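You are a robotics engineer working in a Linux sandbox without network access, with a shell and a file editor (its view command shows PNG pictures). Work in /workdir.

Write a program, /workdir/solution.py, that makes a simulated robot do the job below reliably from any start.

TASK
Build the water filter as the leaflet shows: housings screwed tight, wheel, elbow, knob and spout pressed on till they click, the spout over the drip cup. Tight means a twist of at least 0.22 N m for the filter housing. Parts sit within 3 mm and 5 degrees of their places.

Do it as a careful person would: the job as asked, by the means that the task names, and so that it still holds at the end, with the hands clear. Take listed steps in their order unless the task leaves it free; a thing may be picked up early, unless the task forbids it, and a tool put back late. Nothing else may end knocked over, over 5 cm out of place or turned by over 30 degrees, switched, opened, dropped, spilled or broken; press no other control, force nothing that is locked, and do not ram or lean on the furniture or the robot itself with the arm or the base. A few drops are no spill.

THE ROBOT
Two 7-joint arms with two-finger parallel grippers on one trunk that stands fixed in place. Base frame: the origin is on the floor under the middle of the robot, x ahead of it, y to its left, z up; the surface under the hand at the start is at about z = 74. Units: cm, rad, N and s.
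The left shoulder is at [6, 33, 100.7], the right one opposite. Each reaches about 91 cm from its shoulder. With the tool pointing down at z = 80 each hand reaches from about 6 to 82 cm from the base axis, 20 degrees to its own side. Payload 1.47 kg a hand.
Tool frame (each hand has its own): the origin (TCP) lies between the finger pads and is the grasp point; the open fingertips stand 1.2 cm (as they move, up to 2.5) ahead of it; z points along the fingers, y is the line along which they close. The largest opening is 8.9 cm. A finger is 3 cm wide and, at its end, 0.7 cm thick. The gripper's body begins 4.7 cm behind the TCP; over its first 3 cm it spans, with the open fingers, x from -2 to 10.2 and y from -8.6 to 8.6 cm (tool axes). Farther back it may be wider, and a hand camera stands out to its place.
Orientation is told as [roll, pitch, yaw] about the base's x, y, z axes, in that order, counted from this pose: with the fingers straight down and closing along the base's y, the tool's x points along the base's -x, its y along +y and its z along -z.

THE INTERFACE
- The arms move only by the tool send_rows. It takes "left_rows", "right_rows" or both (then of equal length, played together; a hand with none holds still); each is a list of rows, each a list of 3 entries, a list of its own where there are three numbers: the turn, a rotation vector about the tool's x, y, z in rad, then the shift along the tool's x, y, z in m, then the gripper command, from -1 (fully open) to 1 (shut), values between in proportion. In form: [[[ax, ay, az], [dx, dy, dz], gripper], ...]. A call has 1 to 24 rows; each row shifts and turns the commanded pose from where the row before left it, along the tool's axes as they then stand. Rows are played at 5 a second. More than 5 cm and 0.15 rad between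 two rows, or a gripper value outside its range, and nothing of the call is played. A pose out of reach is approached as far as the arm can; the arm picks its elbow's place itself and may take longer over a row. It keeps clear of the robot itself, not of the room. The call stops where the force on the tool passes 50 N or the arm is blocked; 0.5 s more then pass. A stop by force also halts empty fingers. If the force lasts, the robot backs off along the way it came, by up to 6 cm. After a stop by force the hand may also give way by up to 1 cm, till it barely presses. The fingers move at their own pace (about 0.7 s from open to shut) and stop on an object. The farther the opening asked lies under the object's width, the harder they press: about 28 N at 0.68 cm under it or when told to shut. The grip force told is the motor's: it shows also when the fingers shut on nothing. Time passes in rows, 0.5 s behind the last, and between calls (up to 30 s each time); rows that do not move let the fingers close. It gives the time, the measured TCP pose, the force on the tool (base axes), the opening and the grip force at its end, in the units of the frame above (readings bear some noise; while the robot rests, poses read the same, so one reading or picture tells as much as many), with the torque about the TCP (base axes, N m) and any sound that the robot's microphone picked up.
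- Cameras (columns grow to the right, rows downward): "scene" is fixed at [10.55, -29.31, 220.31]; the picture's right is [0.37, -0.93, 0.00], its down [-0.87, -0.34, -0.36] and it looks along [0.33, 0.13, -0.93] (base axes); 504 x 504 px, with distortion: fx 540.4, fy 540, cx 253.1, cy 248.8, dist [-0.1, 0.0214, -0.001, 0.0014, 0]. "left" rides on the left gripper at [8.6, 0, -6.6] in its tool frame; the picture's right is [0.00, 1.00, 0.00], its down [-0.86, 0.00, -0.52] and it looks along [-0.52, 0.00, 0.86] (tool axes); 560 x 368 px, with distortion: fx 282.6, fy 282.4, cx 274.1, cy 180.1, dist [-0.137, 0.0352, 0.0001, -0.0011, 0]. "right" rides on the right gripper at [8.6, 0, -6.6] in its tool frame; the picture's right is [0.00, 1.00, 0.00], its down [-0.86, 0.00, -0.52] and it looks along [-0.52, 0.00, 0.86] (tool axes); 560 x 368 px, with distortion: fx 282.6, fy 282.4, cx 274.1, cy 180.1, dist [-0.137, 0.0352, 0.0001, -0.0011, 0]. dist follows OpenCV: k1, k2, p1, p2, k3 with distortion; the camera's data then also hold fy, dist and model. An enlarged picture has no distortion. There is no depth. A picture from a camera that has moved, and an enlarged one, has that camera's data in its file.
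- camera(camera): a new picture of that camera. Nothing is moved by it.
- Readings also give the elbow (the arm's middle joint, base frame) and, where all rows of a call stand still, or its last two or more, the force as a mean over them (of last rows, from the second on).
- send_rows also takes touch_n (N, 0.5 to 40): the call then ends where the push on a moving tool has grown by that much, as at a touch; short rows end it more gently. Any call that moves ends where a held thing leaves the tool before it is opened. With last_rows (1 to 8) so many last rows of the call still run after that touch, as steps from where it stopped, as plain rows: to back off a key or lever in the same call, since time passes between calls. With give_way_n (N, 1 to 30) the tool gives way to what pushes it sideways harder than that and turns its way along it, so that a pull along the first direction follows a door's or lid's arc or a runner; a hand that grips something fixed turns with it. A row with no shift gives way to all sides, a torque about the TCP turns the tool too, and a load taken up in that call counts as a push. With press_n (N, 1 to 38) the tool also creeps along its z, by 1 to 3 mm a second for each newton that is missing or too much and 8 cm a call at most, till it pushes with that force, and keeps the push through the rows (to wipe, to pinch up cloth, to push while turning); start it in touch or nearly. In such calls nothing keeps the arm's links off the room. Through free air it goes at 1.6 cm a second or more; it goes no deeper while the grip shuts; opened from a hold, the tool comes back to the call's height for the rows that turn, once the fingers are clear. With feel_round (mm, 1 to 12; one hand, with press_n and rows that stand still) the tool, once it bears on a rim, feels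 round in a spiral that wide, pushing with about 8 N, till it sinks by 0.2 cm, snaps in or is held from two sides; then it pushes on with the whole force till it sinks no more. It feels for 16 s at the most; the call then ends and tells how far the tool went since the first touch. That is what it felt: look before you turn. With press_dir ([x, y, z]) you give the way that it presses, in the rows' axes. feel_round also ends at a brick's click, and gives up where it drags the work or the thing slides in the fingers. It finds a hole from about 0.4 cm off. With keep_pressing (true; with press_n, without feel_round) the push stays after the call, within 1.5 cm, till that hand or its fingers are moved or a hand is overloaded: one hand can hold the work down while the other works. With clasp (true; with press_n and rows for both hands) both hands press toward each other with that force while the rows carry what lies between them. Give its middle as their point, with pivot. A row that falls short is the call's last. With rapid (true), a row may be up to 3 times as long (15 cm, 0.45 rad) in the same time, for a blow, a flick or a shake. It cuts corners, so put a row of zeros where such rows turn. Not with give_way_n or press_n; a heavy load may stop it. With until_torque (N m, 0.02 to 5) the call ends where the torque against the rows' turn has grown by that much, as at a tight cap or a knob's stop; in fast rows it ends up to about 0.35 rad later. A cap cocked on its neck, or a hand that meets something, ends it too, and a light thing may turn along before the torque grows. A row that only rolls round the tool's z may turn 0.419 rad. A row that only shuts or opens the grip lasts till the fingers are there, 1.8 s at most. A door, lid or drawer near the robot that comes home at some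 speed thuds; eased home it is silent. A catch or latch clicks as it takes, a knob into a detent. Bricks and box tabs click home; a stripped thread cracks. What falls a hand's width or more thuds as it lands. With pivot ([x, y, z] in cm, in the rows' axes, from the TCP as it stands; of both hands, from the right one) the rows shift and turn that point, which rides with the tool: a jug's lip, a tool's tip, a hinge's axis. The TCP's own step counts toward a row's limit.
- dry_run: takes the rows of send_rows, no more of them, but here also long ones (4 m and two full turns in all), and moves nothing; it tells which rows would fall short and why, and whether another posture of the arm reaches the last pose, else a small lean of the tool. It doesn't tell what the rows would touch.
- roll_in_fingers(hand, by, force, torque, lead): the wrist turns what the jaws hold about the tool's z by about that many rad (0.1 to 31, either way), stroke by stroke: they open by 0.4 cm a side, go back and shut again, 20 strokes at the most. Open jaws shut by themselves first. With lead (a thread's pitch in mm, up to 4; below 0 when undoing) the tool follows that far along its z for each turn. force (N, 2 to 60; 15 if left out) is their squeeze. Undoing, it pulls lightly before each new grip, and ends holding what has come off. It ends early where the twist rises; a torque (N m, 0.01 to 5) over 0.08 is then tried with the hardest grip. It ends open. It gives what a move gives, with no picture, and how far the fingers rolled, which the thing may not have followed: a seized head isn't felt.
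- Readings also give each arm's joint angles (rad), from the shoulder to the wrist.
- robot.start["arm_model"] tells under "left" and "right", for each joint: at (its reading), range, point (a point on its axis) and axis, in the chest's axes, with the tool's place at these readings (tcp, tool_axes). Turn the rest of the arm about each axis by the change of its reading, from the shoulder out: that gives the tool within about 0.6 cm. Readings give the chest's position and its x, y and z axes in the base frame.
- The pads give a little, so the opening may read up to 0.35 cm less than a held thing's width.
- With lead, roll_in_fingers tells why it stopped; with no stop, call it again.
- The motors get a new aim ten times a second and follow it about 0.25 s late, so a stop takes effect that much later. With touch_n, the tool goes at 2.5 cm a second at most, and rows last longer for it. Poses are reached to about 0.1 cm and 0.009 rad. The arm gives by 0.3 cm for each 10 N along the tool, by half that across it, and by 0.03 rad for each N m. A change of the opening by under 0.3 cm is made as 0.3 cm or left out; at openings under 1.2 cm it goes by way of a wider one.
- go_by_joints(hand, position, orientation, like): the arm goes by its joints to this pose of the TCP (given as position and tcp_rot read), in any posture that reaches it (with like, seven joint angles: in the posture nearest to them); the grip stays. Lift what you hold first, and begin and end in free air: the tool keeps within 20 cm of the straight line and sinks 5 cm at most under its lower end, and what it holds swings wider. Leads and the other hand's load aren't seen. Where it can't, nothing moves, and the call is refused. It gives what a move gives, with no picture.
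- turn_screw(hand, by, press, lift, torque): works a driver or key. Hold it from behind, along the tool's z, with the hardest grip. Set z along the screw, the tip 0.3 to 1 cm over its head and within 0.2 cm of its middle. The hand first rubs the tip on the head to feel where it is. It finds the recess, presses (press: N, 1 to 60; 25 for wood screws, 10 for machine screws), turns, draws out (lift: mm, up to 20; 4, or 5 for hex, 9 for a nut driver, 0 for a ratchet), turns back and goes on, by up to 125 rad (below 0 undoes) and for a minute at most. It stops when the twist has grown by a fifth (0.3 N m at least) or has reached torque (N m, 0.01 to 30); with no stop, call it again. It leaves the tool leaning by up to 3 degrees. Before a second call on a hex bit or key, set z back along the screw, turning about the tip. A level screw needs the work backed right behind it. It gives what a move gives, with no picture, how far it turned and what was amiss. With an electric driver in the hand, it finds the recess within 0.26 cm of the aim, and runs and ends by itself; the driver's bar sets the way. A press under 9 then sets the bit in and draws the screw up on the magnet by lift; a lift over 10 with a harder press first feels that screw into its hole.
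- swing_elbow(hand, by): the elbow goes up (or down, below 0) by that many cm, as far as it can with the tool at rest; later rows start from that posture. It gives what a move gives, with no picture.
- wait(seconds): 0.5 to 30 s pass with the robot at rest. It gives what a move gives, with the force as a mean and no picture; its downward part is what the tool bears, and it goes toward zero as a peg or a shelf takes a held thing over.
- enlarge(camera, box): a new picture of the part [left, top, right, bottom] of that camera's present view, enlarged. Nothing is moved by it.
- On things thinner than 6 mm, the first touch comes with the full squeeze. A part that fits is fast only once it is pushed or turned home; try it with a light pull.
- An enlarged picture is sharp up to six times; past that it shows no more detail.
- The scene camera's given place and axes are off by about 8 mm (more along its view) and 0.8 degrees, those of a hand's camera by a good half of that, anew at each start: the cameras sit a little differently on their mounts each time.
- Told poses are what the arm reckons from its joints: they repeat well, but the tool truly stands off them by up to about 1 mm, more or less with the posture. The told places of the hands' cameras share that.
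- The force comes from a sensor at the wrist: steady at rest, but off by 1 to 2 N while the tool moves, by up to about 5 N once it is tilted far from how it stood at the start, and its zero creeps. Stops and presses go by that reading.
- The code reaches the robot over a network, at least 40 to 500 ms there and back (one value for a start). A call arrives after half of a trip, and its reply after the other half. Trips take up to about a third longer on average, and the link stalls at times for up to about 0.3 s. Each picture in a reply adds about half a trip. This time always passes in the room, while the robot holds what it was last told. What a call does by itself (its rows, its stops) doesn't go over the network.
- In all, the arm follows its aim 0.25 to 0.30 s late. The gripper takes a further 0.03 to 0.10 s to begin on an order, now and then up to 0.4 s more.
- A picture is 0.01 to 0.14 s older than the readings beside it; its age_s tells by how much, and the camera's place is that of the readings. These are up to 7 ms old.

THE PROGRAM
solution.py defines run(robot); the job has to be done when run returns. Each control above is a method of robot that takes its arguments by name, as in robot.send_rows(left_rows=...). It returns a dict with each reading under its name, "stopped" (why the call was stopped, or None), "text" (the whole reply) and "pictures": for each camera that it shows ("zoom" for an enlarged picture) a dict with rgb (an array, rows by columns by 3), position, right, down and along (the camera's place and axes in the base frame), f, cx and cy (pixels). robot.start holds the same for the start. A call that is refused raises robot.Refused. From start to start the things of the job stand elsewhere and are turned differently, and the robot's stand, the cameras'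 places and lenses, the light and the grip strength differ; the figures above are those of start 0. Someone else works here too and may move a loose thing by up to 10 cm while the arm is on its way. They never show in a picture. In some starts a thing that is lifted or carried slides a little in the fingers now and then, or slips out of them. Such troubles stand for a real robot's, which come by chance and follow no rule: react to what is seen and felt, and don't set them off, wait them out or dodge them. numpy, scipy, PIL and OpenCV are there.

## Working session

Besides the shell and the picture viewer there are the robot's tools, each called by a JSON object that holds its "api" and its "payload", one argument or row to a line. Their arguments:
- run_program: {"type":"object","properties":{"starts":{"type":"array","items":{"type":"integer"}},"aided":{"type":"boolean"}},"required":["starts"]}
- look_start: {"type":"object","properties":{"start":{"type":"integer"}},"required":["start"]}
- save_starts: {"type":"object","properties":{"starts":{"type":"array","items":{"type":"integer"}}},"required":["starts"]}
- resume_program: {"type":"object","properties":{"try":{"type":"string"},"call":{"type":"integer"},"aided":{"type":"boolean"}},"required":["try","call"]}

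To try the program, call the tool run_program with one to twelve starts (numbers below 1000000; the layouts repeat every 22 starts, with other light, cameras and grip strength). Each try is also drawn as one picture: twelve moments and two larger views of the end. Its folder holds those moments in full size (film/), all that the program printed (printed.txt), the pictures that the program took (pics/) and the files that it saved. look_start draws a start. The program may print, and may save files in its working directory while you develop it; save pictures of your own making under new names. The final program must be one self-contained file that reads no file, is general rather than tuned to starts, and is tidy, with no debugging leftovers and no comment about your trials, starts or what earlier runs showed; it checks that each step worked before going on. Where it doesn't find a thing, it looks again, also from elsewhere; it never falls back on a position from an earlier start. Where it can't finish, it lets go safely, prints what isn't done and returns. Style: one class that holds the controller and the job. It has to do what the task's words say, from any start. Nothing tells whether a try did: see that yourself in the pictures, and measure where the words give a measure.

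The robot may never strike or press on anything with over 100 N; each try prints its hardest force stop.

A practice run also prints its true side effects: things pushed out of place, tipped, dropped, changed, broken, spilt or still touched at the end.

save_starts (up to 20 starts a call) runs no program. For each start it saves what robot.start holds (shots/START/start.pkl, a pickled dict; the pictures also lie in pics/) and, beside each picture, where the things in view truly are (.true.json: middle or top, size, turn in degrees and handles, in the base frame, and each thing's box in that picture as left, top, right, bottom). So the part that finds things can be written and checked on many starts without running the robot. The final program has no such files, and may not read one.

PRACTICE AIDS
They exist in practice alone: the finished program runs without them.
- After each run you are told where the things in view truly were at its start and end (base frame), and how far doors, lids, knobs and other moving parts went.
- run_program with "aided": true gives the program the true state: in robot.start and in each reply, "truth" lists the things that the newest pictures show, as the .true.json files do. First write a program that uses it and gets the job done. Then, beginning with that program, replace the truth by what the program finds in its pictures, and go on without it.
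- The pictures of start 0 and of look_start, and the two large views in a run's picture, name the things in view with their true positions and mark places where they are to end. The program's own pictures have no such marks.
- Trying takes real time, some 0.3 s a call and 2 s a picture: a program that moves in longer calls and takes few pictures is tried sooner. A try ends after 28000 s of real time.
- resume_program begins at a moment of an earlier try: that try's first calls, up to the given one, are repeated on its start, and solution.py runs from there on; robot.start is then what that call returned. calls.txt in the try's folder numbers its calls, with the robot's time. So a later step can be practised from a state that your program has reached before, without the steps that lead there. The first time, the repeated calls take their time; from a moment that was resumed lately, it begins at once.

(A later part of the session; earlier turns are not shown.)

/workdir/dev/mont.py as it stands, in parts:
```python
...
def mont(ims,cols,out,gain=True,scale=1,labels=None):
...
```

```bash
cd /workdir; cat src/f_finding.py src/g_handling.py dev/dbg.py dev/xl.py dev/o.sh dev/pv.py; tail -n 12 dev/x2.py; cat dev/lib.py
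```

```text
    def among_others(self, views, thing=None):
        """The views, told what may hide this thing in them."""
        for view in views:
            view.blockers = [(other.kind.shape, other.frame) for other in self.others(thing)]
        return views

    def look_round(self):
        """Views that cover the table."""
        views = []
        for hand, spots in (("right", ((46, -30), (82, -32), (80, -30), (56, -4))),
                            ("left", ((56, 4), (80, 30), (82, 32), (46, 28)))):
            for spot in spots:
                near = [view for view in views[-1:] if spot[0] > 70]
                views.append(self.look_at(np.array([*spot, TABLE]), 42, [hand], near))
        for _ in range(3):
            unseen = (np.abs(MAP - [64, -6]) < [34, 52]).all(-1)
            for view in views:
                pixels, steepness = from_above(view, 0)
                unseen &= (sample(view.clear, pixels) == 0) | (steepness < 0.55)
            unseen = cv2.GaussianBlur(np.float32(unseen), (0, 0), 4 / MAP_CELL)
            if unseen.max() > 0.2:
                spot = MAP[np.unravel_index(unseen.argmax(), MAP_SIZE)].clip((40, -44), (88, 40))
                views.append(self.look_at(np.array([*spot, TABLE]), 40, earlier=views))
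        return views

    def search(self, views, kinds, within=True):
        """Adds those things of the listed kinds that the views show."""
        for group in SEARCH_ORDER:
            wanted = [(kind, sum(kind is other for other in kinds)) for kind in group]
            maps_at = colour_maps(views, self.things, self.room) if any(count for _, count in wanted) else None
            for kind, count in wanted:
                if count:
                    taken = footprints([thing for thing in self.things if thing.kind is not STAND], 0.4)
                    allowed = (self.room == 0) & (MAP[..., 0] > 28) & within & (~taken | (kind is SPOUT))
                    self.things += find(self.among_others(views), maps_at, kind, count, allowed)

    def survey(self):
        """Finds the room, the kit and the true places of the cameras on the hands."""
        views = self.look_round()
        self.room = room_of(bare_table(views)[0])
        self.search(views, [BASE])
        self.base = self.things[0]
        self.ground = TABLE + on_floor(np.maximum(self.room, 14))
        close = []
        for hand in HANDS:
            earlier = []
            for _ in range(3):
                earlier.append(self.look_at(self.base.frame[:3, 3] + 3 * Z, 27, [hand], earlier))
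            close += earlier
        for reach in (0.8, 0.3):
            self.base.frame = fit_edges(self.among_others(views + close, self.base), BASE.shape, self.base.frame,
                                        freedoms_of([X, Y], [Z * 0.03]), reach, 0.4, list(self.lenses.values()))[0]
        self.search(views + close[::3], [seat.kind for seat in SEATS])
        for spout in [thing for thing in self.things if thing.kind is SPOUT]:
            guess = shifted(spout.frame, Z * (TABLE - spout.frame[2, 3]))
            self.things.append(thing_at(STAND, settled(self.among_others(views), STAND, [guess], 0.5)[0]))
        self.ground = ground_of(views + close, self.things, self.room)

    def note(self, *words):
        pass

    # ------------------------------------------------------------ handling

    def refit(self, thing, views, reach=0.4):
        """Fits a resting thing's place to new views, if they bear it out."""
        turns = [] if is_round(thing.kind, thing.frame) else [Z * reach / thing.kind.shape.half.max() / 3]
        frame = fit_edges(self.among_others(views, thing), thing.kind.shape, thing.frame,
                          freedoms_of([reach * X, reach * Y], turns), reach, thing.kind.shape.half.max() ** 0.5 / 10)[0]
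        score = agreement(views, thing.kind, frame)
        self.note("refit", thing.kind.name, (frame - thing.frame)[:3, 3], round(score, 2))
        if score > LIKELY:
            thing.frame = frame
        return score > LIKELY

    def refit_load(self, view):
        """Fits the held thing's pose in the fingers to a new view."""
        load, (x, y, z) = self.load, view.tool[:3, :3].T
        freedoms = freedoms_of([0.3 * x, 0.03 * y, 0.06 * Z], [0.015 * y])
        frame = fit_edges(self.among_others([view], load), load.kind.shape, load.frame, freedoms, 0.3, 0.12)[0]
        score = agreement([view], load.kind, frame)
        self.note("load", (frame - load.frame)[:3, 3] @ view.tool[:3, :3], turn_vector(frame[:3, :3] @ load.frame[:3, :3].T) @ y, round(score, 2))
        load.frame, load.in_hand = frame, inverse(view.tool) @ frame
        return score

    def take(self, thing, move, squeeze=WIDEST):
        hand, grasp, relief = move.hand, move.grasp, self.relief(thing)
        tool = move.frame @ grasp.tool
        on_thing = inverse(thing.frame) @ tool
        plays = np.array([2.4, 2.0, 1.6, 1.3, 1.0])
        openings = np.minimum(grasp.width + plays, WIDEST).round(1)
        costs = [crowding(relief, carry(tool, hand_points(opening)), (BLOCKED, 1, 0, 0)) for opening in openings]
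        self.set_opening(hand, openings[np.argmin(costs - 0.5 * plays)])
        self.travel(hand, move.joints, raised(tool, HOVER))
        if not self.refit(thing, [self.picture(hand)]):
            raise Failure(f"the {thing.kind.name} is not where it was")
        self.glide(hand, raised(thing.frame @ on_thing, min(HOVER, 3.5)))
        if self.glide(hand, thing.frame @ on_thing, 0.6, touch_n=5):
            self.note("touched on the way down")
        self.set_opening(hand, grasp.width - squeeze)
        thing.hand, thing.in_hand, self.load = hand, inverse(self.tool(hand)) @ thing.frame, thing
        thing.in_hand[1, 3] = inverse(on_thing)[1, 3]
        thing.grasp = grasp

    def lift(self, rise):
        hand = self.load.hand
        self.glide(hand, shifted(self.tool(hand), Z * rise), 1.5)

    def bring_over(self, goals, rise):
        """Carries the load to above the handiest of the goals; returns that goal's index."""
        load = self.load
        grasp = SimpleNamespace(tool=inverse(load.in_hand), width=load.grasp.width)
        costs, ends, joints = reach_for(self.arms[load.hand], self.relief(), shifted(goals, 0.25 * Z), [grasp], (0, 0.7), rise)
        self.note("bring", costs)
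        if costs[0] >= BLOCKED:
            raise Failure(f"the {load.kind.name} cannot be brought to its place")
        self.travel(load.hand, joints[0])
        return ends[0]

    def let_go(self, rise=5.0):
        load, hand = self.load, self.load.hand
        self.set_opening(hand, load.grasp.width + 0.8)
        load.frame, self.load = self.tool(hand) @ load.in_hand, None
        self.glide(hand, raised(self.tool(hand), rise), 1.5)


import pickle, time, sys, json, traceback
np.set_printoptions(precision=2, suppress=True, linewidth=200)
class Dbg(FilterBuilder):
    def __init__(s, robot):
        s.out = open('out.txt', 'w', buffering=1); s.pics = []; s.n = 0; s.truth = []; s.t0 = time.time()
        s.resumed = robot.start['t'] > 1
        if s.resumed:
            old = pickle.load(open('/workdir/shots/0/start.pkl', 'rb'))
            class R:
                start = old
            super().__init__(R); s.robot, s.state = robot, robot.start
        else: super().__init__(robot)
        if s.resumed: s.restore()
        s.keep(robot.start)
    def checkpoint(s, tag):
        import os, copy
        os.makedirs('/workdir/ck', exist_ok=True)
        d = {k: v for k, v in vars(s).items() if k not in ('robot', 'state', 'out', 'pics', 't0', 'resumed')}
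        class P(pickle.Pickler):
            def persistent_id(p, o):
                for k, v in globals().items():
                    if k.isupper() and v is o and isinstance(o, SimpleNamespace): return k
                for i, v in enumerate(SEATS):
                    if v is o: return 'SEATS[%d]' % i
        import gzip
        with gzip.open('/workdir/ck/%s.gz' % s.key(), 'wb', 1) as f: P(f).dump(d)
        s.note('CHECKPOINT', tag, 'call', s.n, 't', s.state['t'])
    def key(s): return '_'.join('%.0f' % v for v in (*s.state['left_position'], *s.state['right_position'])) + '_%.0f' % s.state['t']
    def restore(s):
        import gzip, glob
        class U(pickle.Unpickler):
            def persistent_load(p, k): return eval(k)
        here = np.array(s.key().split('_'), float)
        f = min(glob.glob('/workdir/ck/*.gz'), key=lambda f: np.abs(np.array(f[12:-3].split('_'), float) - here).sum())
        vars(s).update(U(gzip.open(f)).load()); s.note('restored', f, s.key())
    def true_local(s, name):
        b = [t for t in s.truth if 'base' in t['name']][-1]
        B = yawed((*b['centre'][:2], TABLE), np.radians(b['yaw'])) @ pose((0, 3.55, 0))
        for t in s.last_truth:
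            if name in t['name'] and t['foot_top_z'][0] > 74.3: s.note('TRUE', t['name'], carry(inverse(B), t['centre']), 'z', np.array(t['foot_top_z']) - 74, 'tilt', t['tilt'], 'yaw', (t['yaw'] - b['yaw']) % 360, 'size', t['size'])
    def keep(s, r):
        if r.get('truth'): s.last_truth = r['truth']
        for t in r.get('truth') or []:
            s.truth = [o for o in s.truth if not (o['name'] == t['name'] and np.linalg.norm(np.subtract(o['centre'], t['centre'])) < 1)] + [t]
    def note(s, *w): print('   ', *w, file=s.out)
    def call(s, control, **k):
        try: r = super().call(control, **k)
        except s.robot.Refused as e:
            print('REFUSED', control, e, file=s.out); raise
        s.n += 1; s.keep(r)
        h = k.get('hand') or k.get('camera') or ('left' if 'left_rows' in k else 'right')
        if control == 'roll_in_fingers': print({a: b for a, b in r.items() if not a.startswith(('left', 'right', 'chest', 'truth', 'text'))}, file=s.out)
        if control in ('camera', 'enlarge'):
            p = r['pictures'][h if control == 'camera' else 'zoom']
            q = dict(p); q['rgb'] = cv2.imencode('.png', p['rgb'])[1]
            s.pics.append(dict(n=s.n, cam=h, pic=q, tool=s.tool(h) if h != 'scene' else None, gap=s.gap(h) if h != 'scene' else None, truth=r.get('truth'),
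                               lens=dict(vars(s.lenses[h])) if h != 'scene' else None, things=[(t.kind.name, t.frame.copy()) for t in s.things]))
            print(s.n, 'pic', len(s.pics) - 1, h, file=s.out)
        else:
            o = {a: b for a, b in k.items() if not a.endswith('rows') and a not in ('hand', 'position', 'orientation', 'like', 'press_dir')}
            extra = [l for l in r['text'].split('\n') if l and not l.startswith(('t:', 'left_', 'right_', 'chest', 'truth', 'stops so far')) and 'joints allow' not in l]
            print(s.n, control[:4], h[0], o or '', 'p', np.array(r[h + '_position']), 'F', np.array(r[h + '_wrist_force']).round(1), 'M', np.array(r[h + '_moment']), 'g', r[h + '_finger_gap'], r[h + '_grip_force'], ' '.join(extra).replace('the force on the tool changed by as much as was asked','TOUCH').split('; the commanded pose')[0][:500], *[l for l in extra if l.startswith('heard')], file=s.out)
        return r
    def save(s):
        s.note('real %.0f s, cpu %.0f s, sim %.0f s' % (time.time() - s.t0, time.process_time(), s.state['t']))
        pickle.dump(dict(pics=s.pics, truth=s.truth), open('log.pkl', 'wb'))
def run(robot):
    s = Dbg(robot)
    try: main(s)
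    except Exception: traceback.print_exc(file=s.out); print(traceback.format_exc()[-600:])
    finally: s.save()
def plan(s, seat, lean=np.pi, anyyaw=False):
    best = None
    goals = s.base.frame @ seat.frame @ turns_of(RING if anyyaw else seat.kind)
    for t in [t for t in s.things if t.kind is seat.kind and t.seat is None]:
        r = s.relief(t)
        m = best_move(s.arms, t, r, shifted(goals, .25 * Z), r, seat.depth + 2.5, lean)
        if m and (best is None or m.cost < best[1].cost): best = t, m
    if best: s.note('PLAN', seat.kind.name, best[1].hand, round(best[1].cost, 1), 'lean', np.degrees(best[1].grasp.lean), 'w', best[1].grasp.width)
    return best
def aim(s, seat, anyyaw=False, steps=(0.4,)):
    t = s.load; h = t.hand
    local = seat.frame @ turns_of(RING if anyyaw else seat.kind)
    local = local[s.bring_over(s.base.frame @ local, seat.depth + 2.5)]
    for rise in steps:
        v = s.picture(h); s.refit(s.base, [v], .3); s.refit_load(v)
        s.glide(h, shifted(s.base.frame @ local, Z * (seat.depth + rise)) @ inverse(t.in_hand))
    v = s.picture(h); s.refit(s.base, [v], .2); s.refit_load(v)
    s.note('off', (s.base.frame @ local - t.frame)[:3, 3])
    return s.base.frame @ local @ inverse(t.in_hand)
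def height(s): return carry(inverse(s.base.frame) @ s.tool(s.load.hand) @ s.load.in_hand, (0, 0, 0))
def down(s, goal, extra=.6, n=5):
    h = s.load.hand
    r = s.glide(h, shifted(goal, -Z * extra), .15, touch_n=n); s.note('height', height(s)); return r
def way(s): return (-Z @ s.tool(s.load.hand)[:3, :3]).tolist()
def feel(s, n=10, mm=3):
    s.send(s.load.hand, [STILL] * 3, press_n=n, feel_round=mm, press_dir=way(s)); s.note('height', height(s))
def press(s, n=10, rows=6):
    s.send(s.load.hand, [STILL] * rows, press_n=n, press_dir=way(s)); s.note('height', height(s))
def done(s, seat, name):
    t = s.load; h = t.hand
    s.picture(h); s.let_go(); t.seat = seat; s.picture(h); s.true_local(name)
def ck(s, tag):
    s.send('right', [STILL]); s.checkpoint(tag)
grep -v -e route -e go_b -e 'z \[1.2' -e 'bring' -e '^[0-9]* send .  p.* g [0-9.]* [0-9.]*  $' /workdir/runs/$1*/out.txt | cut -c1-${2:-260}
from lib import *
d=sorted(glob.glob('/workdir/runs/'+sys.argv[1]+'*'))[-1];L=pickle.load(open(d+'/log.pkl','rb'))['pics']
idx=eval(sys.argv[2]);cols=int(sys.argv[3]) if len(sys.argv)>3 else 3;mode=sys.argv[4] if len(sys.argv)>4 else ''
ims=[]
for i in idx:
    e=L[i]
    if e['tool'] is None or 'dist' not in e['pic'] or 'r' in mode: im=cv2.imdecode(e['pic']['rgb'],1)
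    else:
        v=getview(e);items=[(kind_named(n).shape if 'stand' not in n else STAND.shape,f) for n,f in e['things']];v.blockers=items;im=draw(v,items,.25)
    if 'c' in mode: im=cv2.resize(im[90:350,135:415],None,fx=2,fy=2,interpolation=cv2.INTER_CUBIC)
    ims.append(im)
mont(ims,cols,'/workdir/v/a.png',labels=[i%len(L) for i in idx])
    s.send('right', [STILL]); s.checkpoint(tag)
def main(s):
    h = 'left'
    s.call('roll_in_fingers', hand=h, by=6.28, torque=0.3, lead=2.5); s.picture(h)
    s.call('roll_in_fingers', hand=h, by=20, torque=0.3, lead=2.5); s.picture(h)
    s.note(s.base.frame[:2, 3]); s.refit(s.base, [s.picture(h)])
    s.call('roll_in_fingers', hand=h, by=3, torque=0.3, lead=2.5)
    s.set_opening(h, 0)
    for i in range(8): s.send(h, [(Z * .03, 0 * Z)])
    s.set_opening(h, 6.5); s.refit(s.base, [s.picture(h)]); s.load = None
    s.glide(h, raised(s.tool(h), 6)); 
    p = s.call('enlarge', camera=h, box=[220, 130, 330, 260]); s.true_local('housing')
import glob,pickle,sys
for f in sorted(glob.glob('/workdir/src/[a-d]_*.py')): exec(compile(open(f).read(),f,'exec'))
from mont import mont
np.set_printoptions(precision=3,suppress=True,linewidth=150)
def load(d): return pickle.load(open('/workdir/runs/'+d+'/log.pkl','rb'))
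def mkview(e):
    tool=pose(*e['pose']);v=view_of(e['pic'],tool);v.blockers=[(shape_of(fingers(e['r'][e['cam']+'_finger_gap'])),tool,.5)];v.raw=e['pic']['rgb'];v.tag=e['tag'];return v
def draw(v,items,sp=.12,s=1,crop=None):
    im=cv2.resize(v.raw if hasattr(v,'raw') else v.rgb.astype(np.uint8),None,fx=s,fy=s,interpolation=cv2.INTER_CUBIC)
    im=np.clip(im*min(2.2,235/max(30,np.percentile(im,99.5))),0,255).astype(np.uint8);allp=[]
    for sh,T in items:
        p=visible_edges(v,sh,T,sp)[1];allp.append(p)
        for u in (p+.5)*s-.5: cv2.circle(im,tuple(int(round(a*16)) for a in u),10,(255,0,255),-1,cv2.LINE_AA,4)
    if crop:
        p=np.vstack(allp)
        if len(p):
            c=((p.min(0)+p.max(0))/2+.5)*s;im=cv2.getRectSubPix(im,crop,tuple(map(float,c)))
        else: im=im[:crop[1],:crop[0]]
    return im
def tri(vs,uv):
    A=np.zeros((3,3));b=np.zeros(3)
    for v,u in zip(vs,uv):
        K=np.array([[v.focal[0],0,v.middle[0]],[0,v.focal[1],v.middle[1]],[0,0,1]])
        n=cv2.undistortPoints(np.array(u,float).reshape(1,1,2),K,v.dist).ravel();d=unit(v.camera[:3,:3]@np.r_[n,1]);M=np.eye(3)-np.outer(d,d);A+=M;b+=M@v.camera[:3,3]
    return np.linalg.solve(A,b)
def onz(v,u,z):
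    K=np.array([[v.focal[0],0,v.middle[0]],[0,v.focal[1],v.middle[1]],[0,0,1]])
    n=cv2.undistortPoints(np.array(u,float).reshape(-1,1,2),K,v.dist).reshape(-1,2);d=np.c_[n,np.ones(len(n))]@v.camera[:3,:3].T;c=v.camera[:3,3];return c+d*(z-c[2])/d[:,2:]
import time
def loadrun(d):
    d=glob.glob('/workdir/runs/'+d)[-1]
    L=pickle.load(open(d+'/log.pkl','rb'));return L
def getview(e,lens=None):
    p=dict(e['pic']);p['rgb']=cv2.imdecode(p['rgb'],1)
    v=view_of(p,lens or SimpleNamespace(**e['lens']),e['tool'],e['gap']);v.hand=e['cam'];v.raw=p['rgb']
    return v
def survey(n,cal=True):
    L=loadrun('01[12]_start%d'%n);ls={}
    for h in HANDS:
        e=[e for e in L['pics'] if e['cam']==h][3];ls[h]=lens_of({**e['pic'],'rgb':cv2.imdecode(e['pic']['rgb'],1)},e['tool'])
        if cal:ls[h].error=pickle.load(open('/workdir/dev/cal.pkl','rb'))[n,h]
    return L,[getview(e,ls[e['cam']]) for e in L['pics']],ls
KINDS=[BASE,RING,SEDIMENT,CARBON,MINERAL,CAP,HOUSING,BAR,KNOB,WHEEL,ELBOW,COLLAR,CUP,GRID,SPOUT]
def kind_named(n): return [k for k in KINDS if k.name in n][-1] if 'collar' not in n else COLLAR
def truthpose(t):
    k=kind_named(t['name']);c=np.array(t['centre']);y=np.radians(t['yaw'])
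    if k is BASE:return k,yawed((*c[:2],TABLE),y)@pose((0,3.55,0))
    s=k.shape.skin;mid=(s.min(0)+s.max(0))/2
    if t['tilt']>45:return k,yawed(c,y)@pose(axes=turn(-Y*np.pi/2))@pose(-mid)
    return k,yawed(c,y)@pose(-mid)
```

View /workdir/start0/pics/000_scene.png

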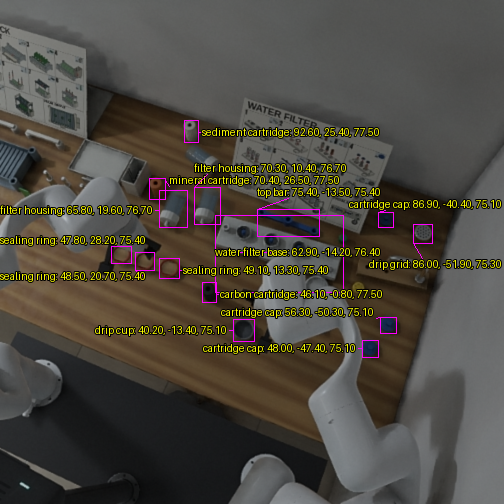

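```bash
cd /workdir; ls runs v | head -120; cat shots/0/pics/000_scene.true.json | head -c 1500
```

```text
runs:
002_start1
003_start0
004_start0
005_start0
005_start1
005_start2
005_start3
006_start0
006_start16
007_start16
008_start16
009_start16
010_start16
011_start22
011_start23
011_start24
011_start25
011_start26
011_start27
011_start28
011_start29
011_start30
011_start31
012_start32
012_start33
012_start34
012_start35
012_start36
012_start37
012_start38
012_start39
012_start40
012_start41
013_start25
014_start27
015_start27
016_start27
017_start27
018_start27
019_start27
020_start27
021_start27

v:
a.png
b.png
c.png
o0.png
o1.png
{"time_s": 0.0, "things": [{"name": "water filter base", "centre": [62.9, -14.2, 76.4], "size": [36.0, 16.6, 4.8], "yaw": -86.0, "tilt": 0, "foot_top_z": [74.0, 78.8], "box": [215, 215, 343, 292]}, {"name": "sealing ring", "centre": [47.8, 28.2, 75.4], "size": [5.5, 5.5, 0.5], "yaw": 95.0, "tilt": 0, "foot_top_z": [75.2, 75.7], "box": [111, 246, 131, 263]}, {"name": "sediment cartridge", "centre": [92.6, 25.4, 77.5], "size": [3.5, 3.5, 7.0], "yaw": 107.0, "tilt": 0, "foot_top_z": [74.0, 81.0], "box": [184, 120, 198, 142]}, {"name": "cartridge cap", "centre": [86.9, -40.4, 75.1], "size": [4.3, 4.3, 2.2], "yaw": -107.0, "tilt": 0, "foot_top_z": [74.0, 76.2], "box": [378, 212, 393, 227]}, {"name": "sealing ring", "centre": [48.5, 20.7, 75.4], "size": [5.5, 5.5, 0.5], "yaw": 95.0, "tilt": 0, "foot_top_z": [75.2, 75.7], "box": [135, 252, 154, 270]}, {"name": "carbon cartridge", "centre": [46.1, -0.8, 77.5], "size": [3.5, 3.5, 7.0], "yaw": 16.0, "tilt": 0, "foot_top_z": [74.0, 81.0], "box": [202, 282, 216, 302]}, {"name": "cartridge cap", "centre": [48.0, -47.4, 75.1], "size": [4.3, 4.3, 2.2], "yaw": -41.0, "tilt": 0, "foot_top_z": [74.0, 76.2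], "box": [362, 340, 378, 357]}, {"name": "sealing ring", "centre": [49.1, 13.3, 75.4], "size": [5.5, 5.5, 0.5], "yaw": 95.0, "tilt": 0, "foot_top_z": [75.2, 75.7], "box": [159, 258, 179, 278]}, {"name": "mineral cartridge", "centre": [70.4, 26.5, 77.5], "size": [3.5, 3.5, 7.0], "yaw": 25.0, "tilt": 0, "foot_top_z": [74.0, 81.0], "box": [149, 
```

```bash
cd /workdir; ls runs/003_start0 runs/003_start0/pics runs/004_start0 runs/004_start0/pics runs/002_start1/pics | head -120; cat dev/e1.py dev/e2.py
```

```text
runs/002_start1/pics:
000_left.json
000_left.png
000_right.json
000_right.png
000_scene.json
000_scene.png

runs/003_start0:
calls.txt
film
film.png
pics
printed.txt
solution.py

runs/003_start0/pics:
000_left.json
000_left.png
000_right.json
000_right.png
000_scene.json
000_scene.png
003_scene.json
003_scene.png
004_zoom.json
004_zoom.png
005_zoom.json
005_zoom.png
006_zoom.json
006_zoom.png
007_zoom.json
007_zoom.png
008_zoom.json
008_zoom.png
009_zoom.json
009_zoom.png
010_zoom.json
010_zoom.png
011_zoom.json
011_zoom.png
012_zoom.json
012_zoom.png
014_right.json
014_right.png
015_zoom.json
015_zoom.png
016_zoom.json
016_zoom.png

runs/004_start0:
calls.txt
film
film.png
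pics
printed.txt
solution.py

runs/004_start0/pics:
000_left.json
000_left.png
000_right.json
000_right.png
000_scene.json
000_scene.png
004_right.json
004_right.png
006_right.json
006_right.png
007_zoom.json
007_zoom.png
008_zoom.json
008_zoom.png
009_zoom.json
009_zoom.png
010_zoom.json
010_zoom.png
011_zoom.json
011_zoom.png
012_zoom.json
012_zoom.png
013_zoom.json
013_zoom.png
014_zoom.json
014_zoom.png
015_zoom.json
015_zoom.png
017_scene.json
017_scene.png
018_zoom.json
018_zoom.png
019_zoom.json
019_zoom.png
020_zoom.json
020_zoom.png
021_zoom.json
021_zoom.png
022_zoom.json
022_zoom.png
023_zoom.json
023_zoom.png
024_zoom.json
024_zoom.png
025_zoom.json
025_zoom.png
026_zoom.json
026_zoom.png
def run(robot):
    s=Ex(robot);print(os.getcwd(),os.path.exists('/workdir/dev/kin.py'),os.cpu_count(),time.time())
    s.jump('right',[45,-22,105],DOWN,0.)
    s.move('right',extra=10)
    s.move('right',[45,-22,95]);s.move('right',[45,-22,105]);s.move('right',[55,-22,105]);s.move('right',[45,-22,105])
    s.move('right',[45,-22,105],DOWN);s.move('right',[45,-22,105],DOWN)
    s.move('right',[45,-22,105],rz(-1.5)@DOWN);s.move('right',[45,-22,105],DOWN)
    s.jump('right',[45,-22,105],DOWN,0.5)
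    s.move('right',[45,-22,95]);s.move('right',[45,-22,105]);s.move('right',[55,-22,105]);s.move('right',[45,-22,105])
    s.jump('left',[35,40,105],DOWN,0.)
    s.move('left',[35,40,95]);s.move('left',[45,30,105]);s.move('left',[35,40,105])
    print(s.r['text'])
    s.pic('scene')
    r=robot.dry_run(right_rows=[[[0,0,0],[-.4,0,0],-1]]);print(r['text'],r.keys())
    s.save();print(time.time())
def run(robot):
    s=Ex(robot)
    import sys;sys.stdout=open('out.txt','w')
    def look(h,c,t,yaw,pref=0.):
        c=np.array(c,float);a=np.array(t,float)-c;a/=np.linalg.norm(a)
        r=rz(yaw)@np.array([0,1.,0]);r-=a*(r@a);r/=np.linalg.norm(r);d=np.cross(a,r)
        Cw=np.c_[r,d,a];Ct=np.array([[0,1,0],[-.857,0,-.516],[-.516,0,.857]]).T
        R=Cw@Ct.T
        R=Rot.from_matrix(R).as_matrix()
        if s.jump(h,c-R@np.array([8.6,0,-6.6]),R,pref): return s.pic(h)
    s.jump('left',[28,36,108],DOWN,0.)
    look('right',[40,-22,116],[54,-24,74],0,.3)
    look('right',[62,-30,112],[82,-30,74],0,.3)
    look('right',[45,-5,116],[60,-5,74],0,0)
    s.jump('right',[30,-28,108],DOWN,0.3)
    s.pic('scene')
    look('left',[40,22,116],[54,24,74],0,0)
    look('left',[62,28,112],[82,28,74],0,0)
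    look('left',[45,5,116],[60,5,74],0,0)
    s.save();sys.stdout.flush()
```

```bash
cd /workdir/dev; python -c "
from lib import *
fs=sorted(glob.glob('../runs/003_start0/pics/0[01]*zoom.png'))
ims=[cv2.resize(cv2.imread(f)[...,::-1],(330,260)) for f in fs]
mont(ims,4,'../v/a.png',labels=[f[-12:-9] for f in fs])
"; cat mont.py
```

```text
import sys,pickle,numpy as np,cv2
def mont(ims,cols,out,gain=True,scale=1,labels=None):
    H=max(i.shape[0] for i in ims);W=max(i.shape[1] for i in ims)
    rows=(len(ims)+cols-1)//cols;M=np.zeros((rows*H,cols*W,3),np.uint8)
    for k,i in enumerate(ims):
        if gain: i=np.clip(i*min(2.2,235/max(30,np.percentile(i,99.5))),0,255).astype(np.uint8)
        i=np.ascontiguousarray(i)
        if labels: cv2.putText(i,str(labels[k]),(3,14),0,.5,(255,255,0),1)
        M[k//cols*H:k//cols*H+i.shape[0],k%cols*W:k%cols*W+i.shape[1]]=i
    if scale!=1:M=cv2.resize(M,None,fx=scale,fy=scale,interpolation=cv2.INTER_AREA if scale<1 else cv2.INTER_CUBIC)
    cv2.imwrite(out,M[...,::-1])
if __name__=='__main__':
    L=pickle.load(open(sys.argv[1]+'/log.pkl','rb'))
    idx=eval(sys.argv[2]) if len(sys.argv)>2 else [i for i in range(len(L)) if L[i]['cam']!='scene']
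    mont([L[i]['pic']['rgb'] for i in idx],int(sys.argv[3]) if len(sys.argv)>3 else 3,sys.argv[4] if len(sys.argv)>4 else '/workdir/v/a.png',labels=[f"{i} {L[i]['tag']}" for i in idx])
```

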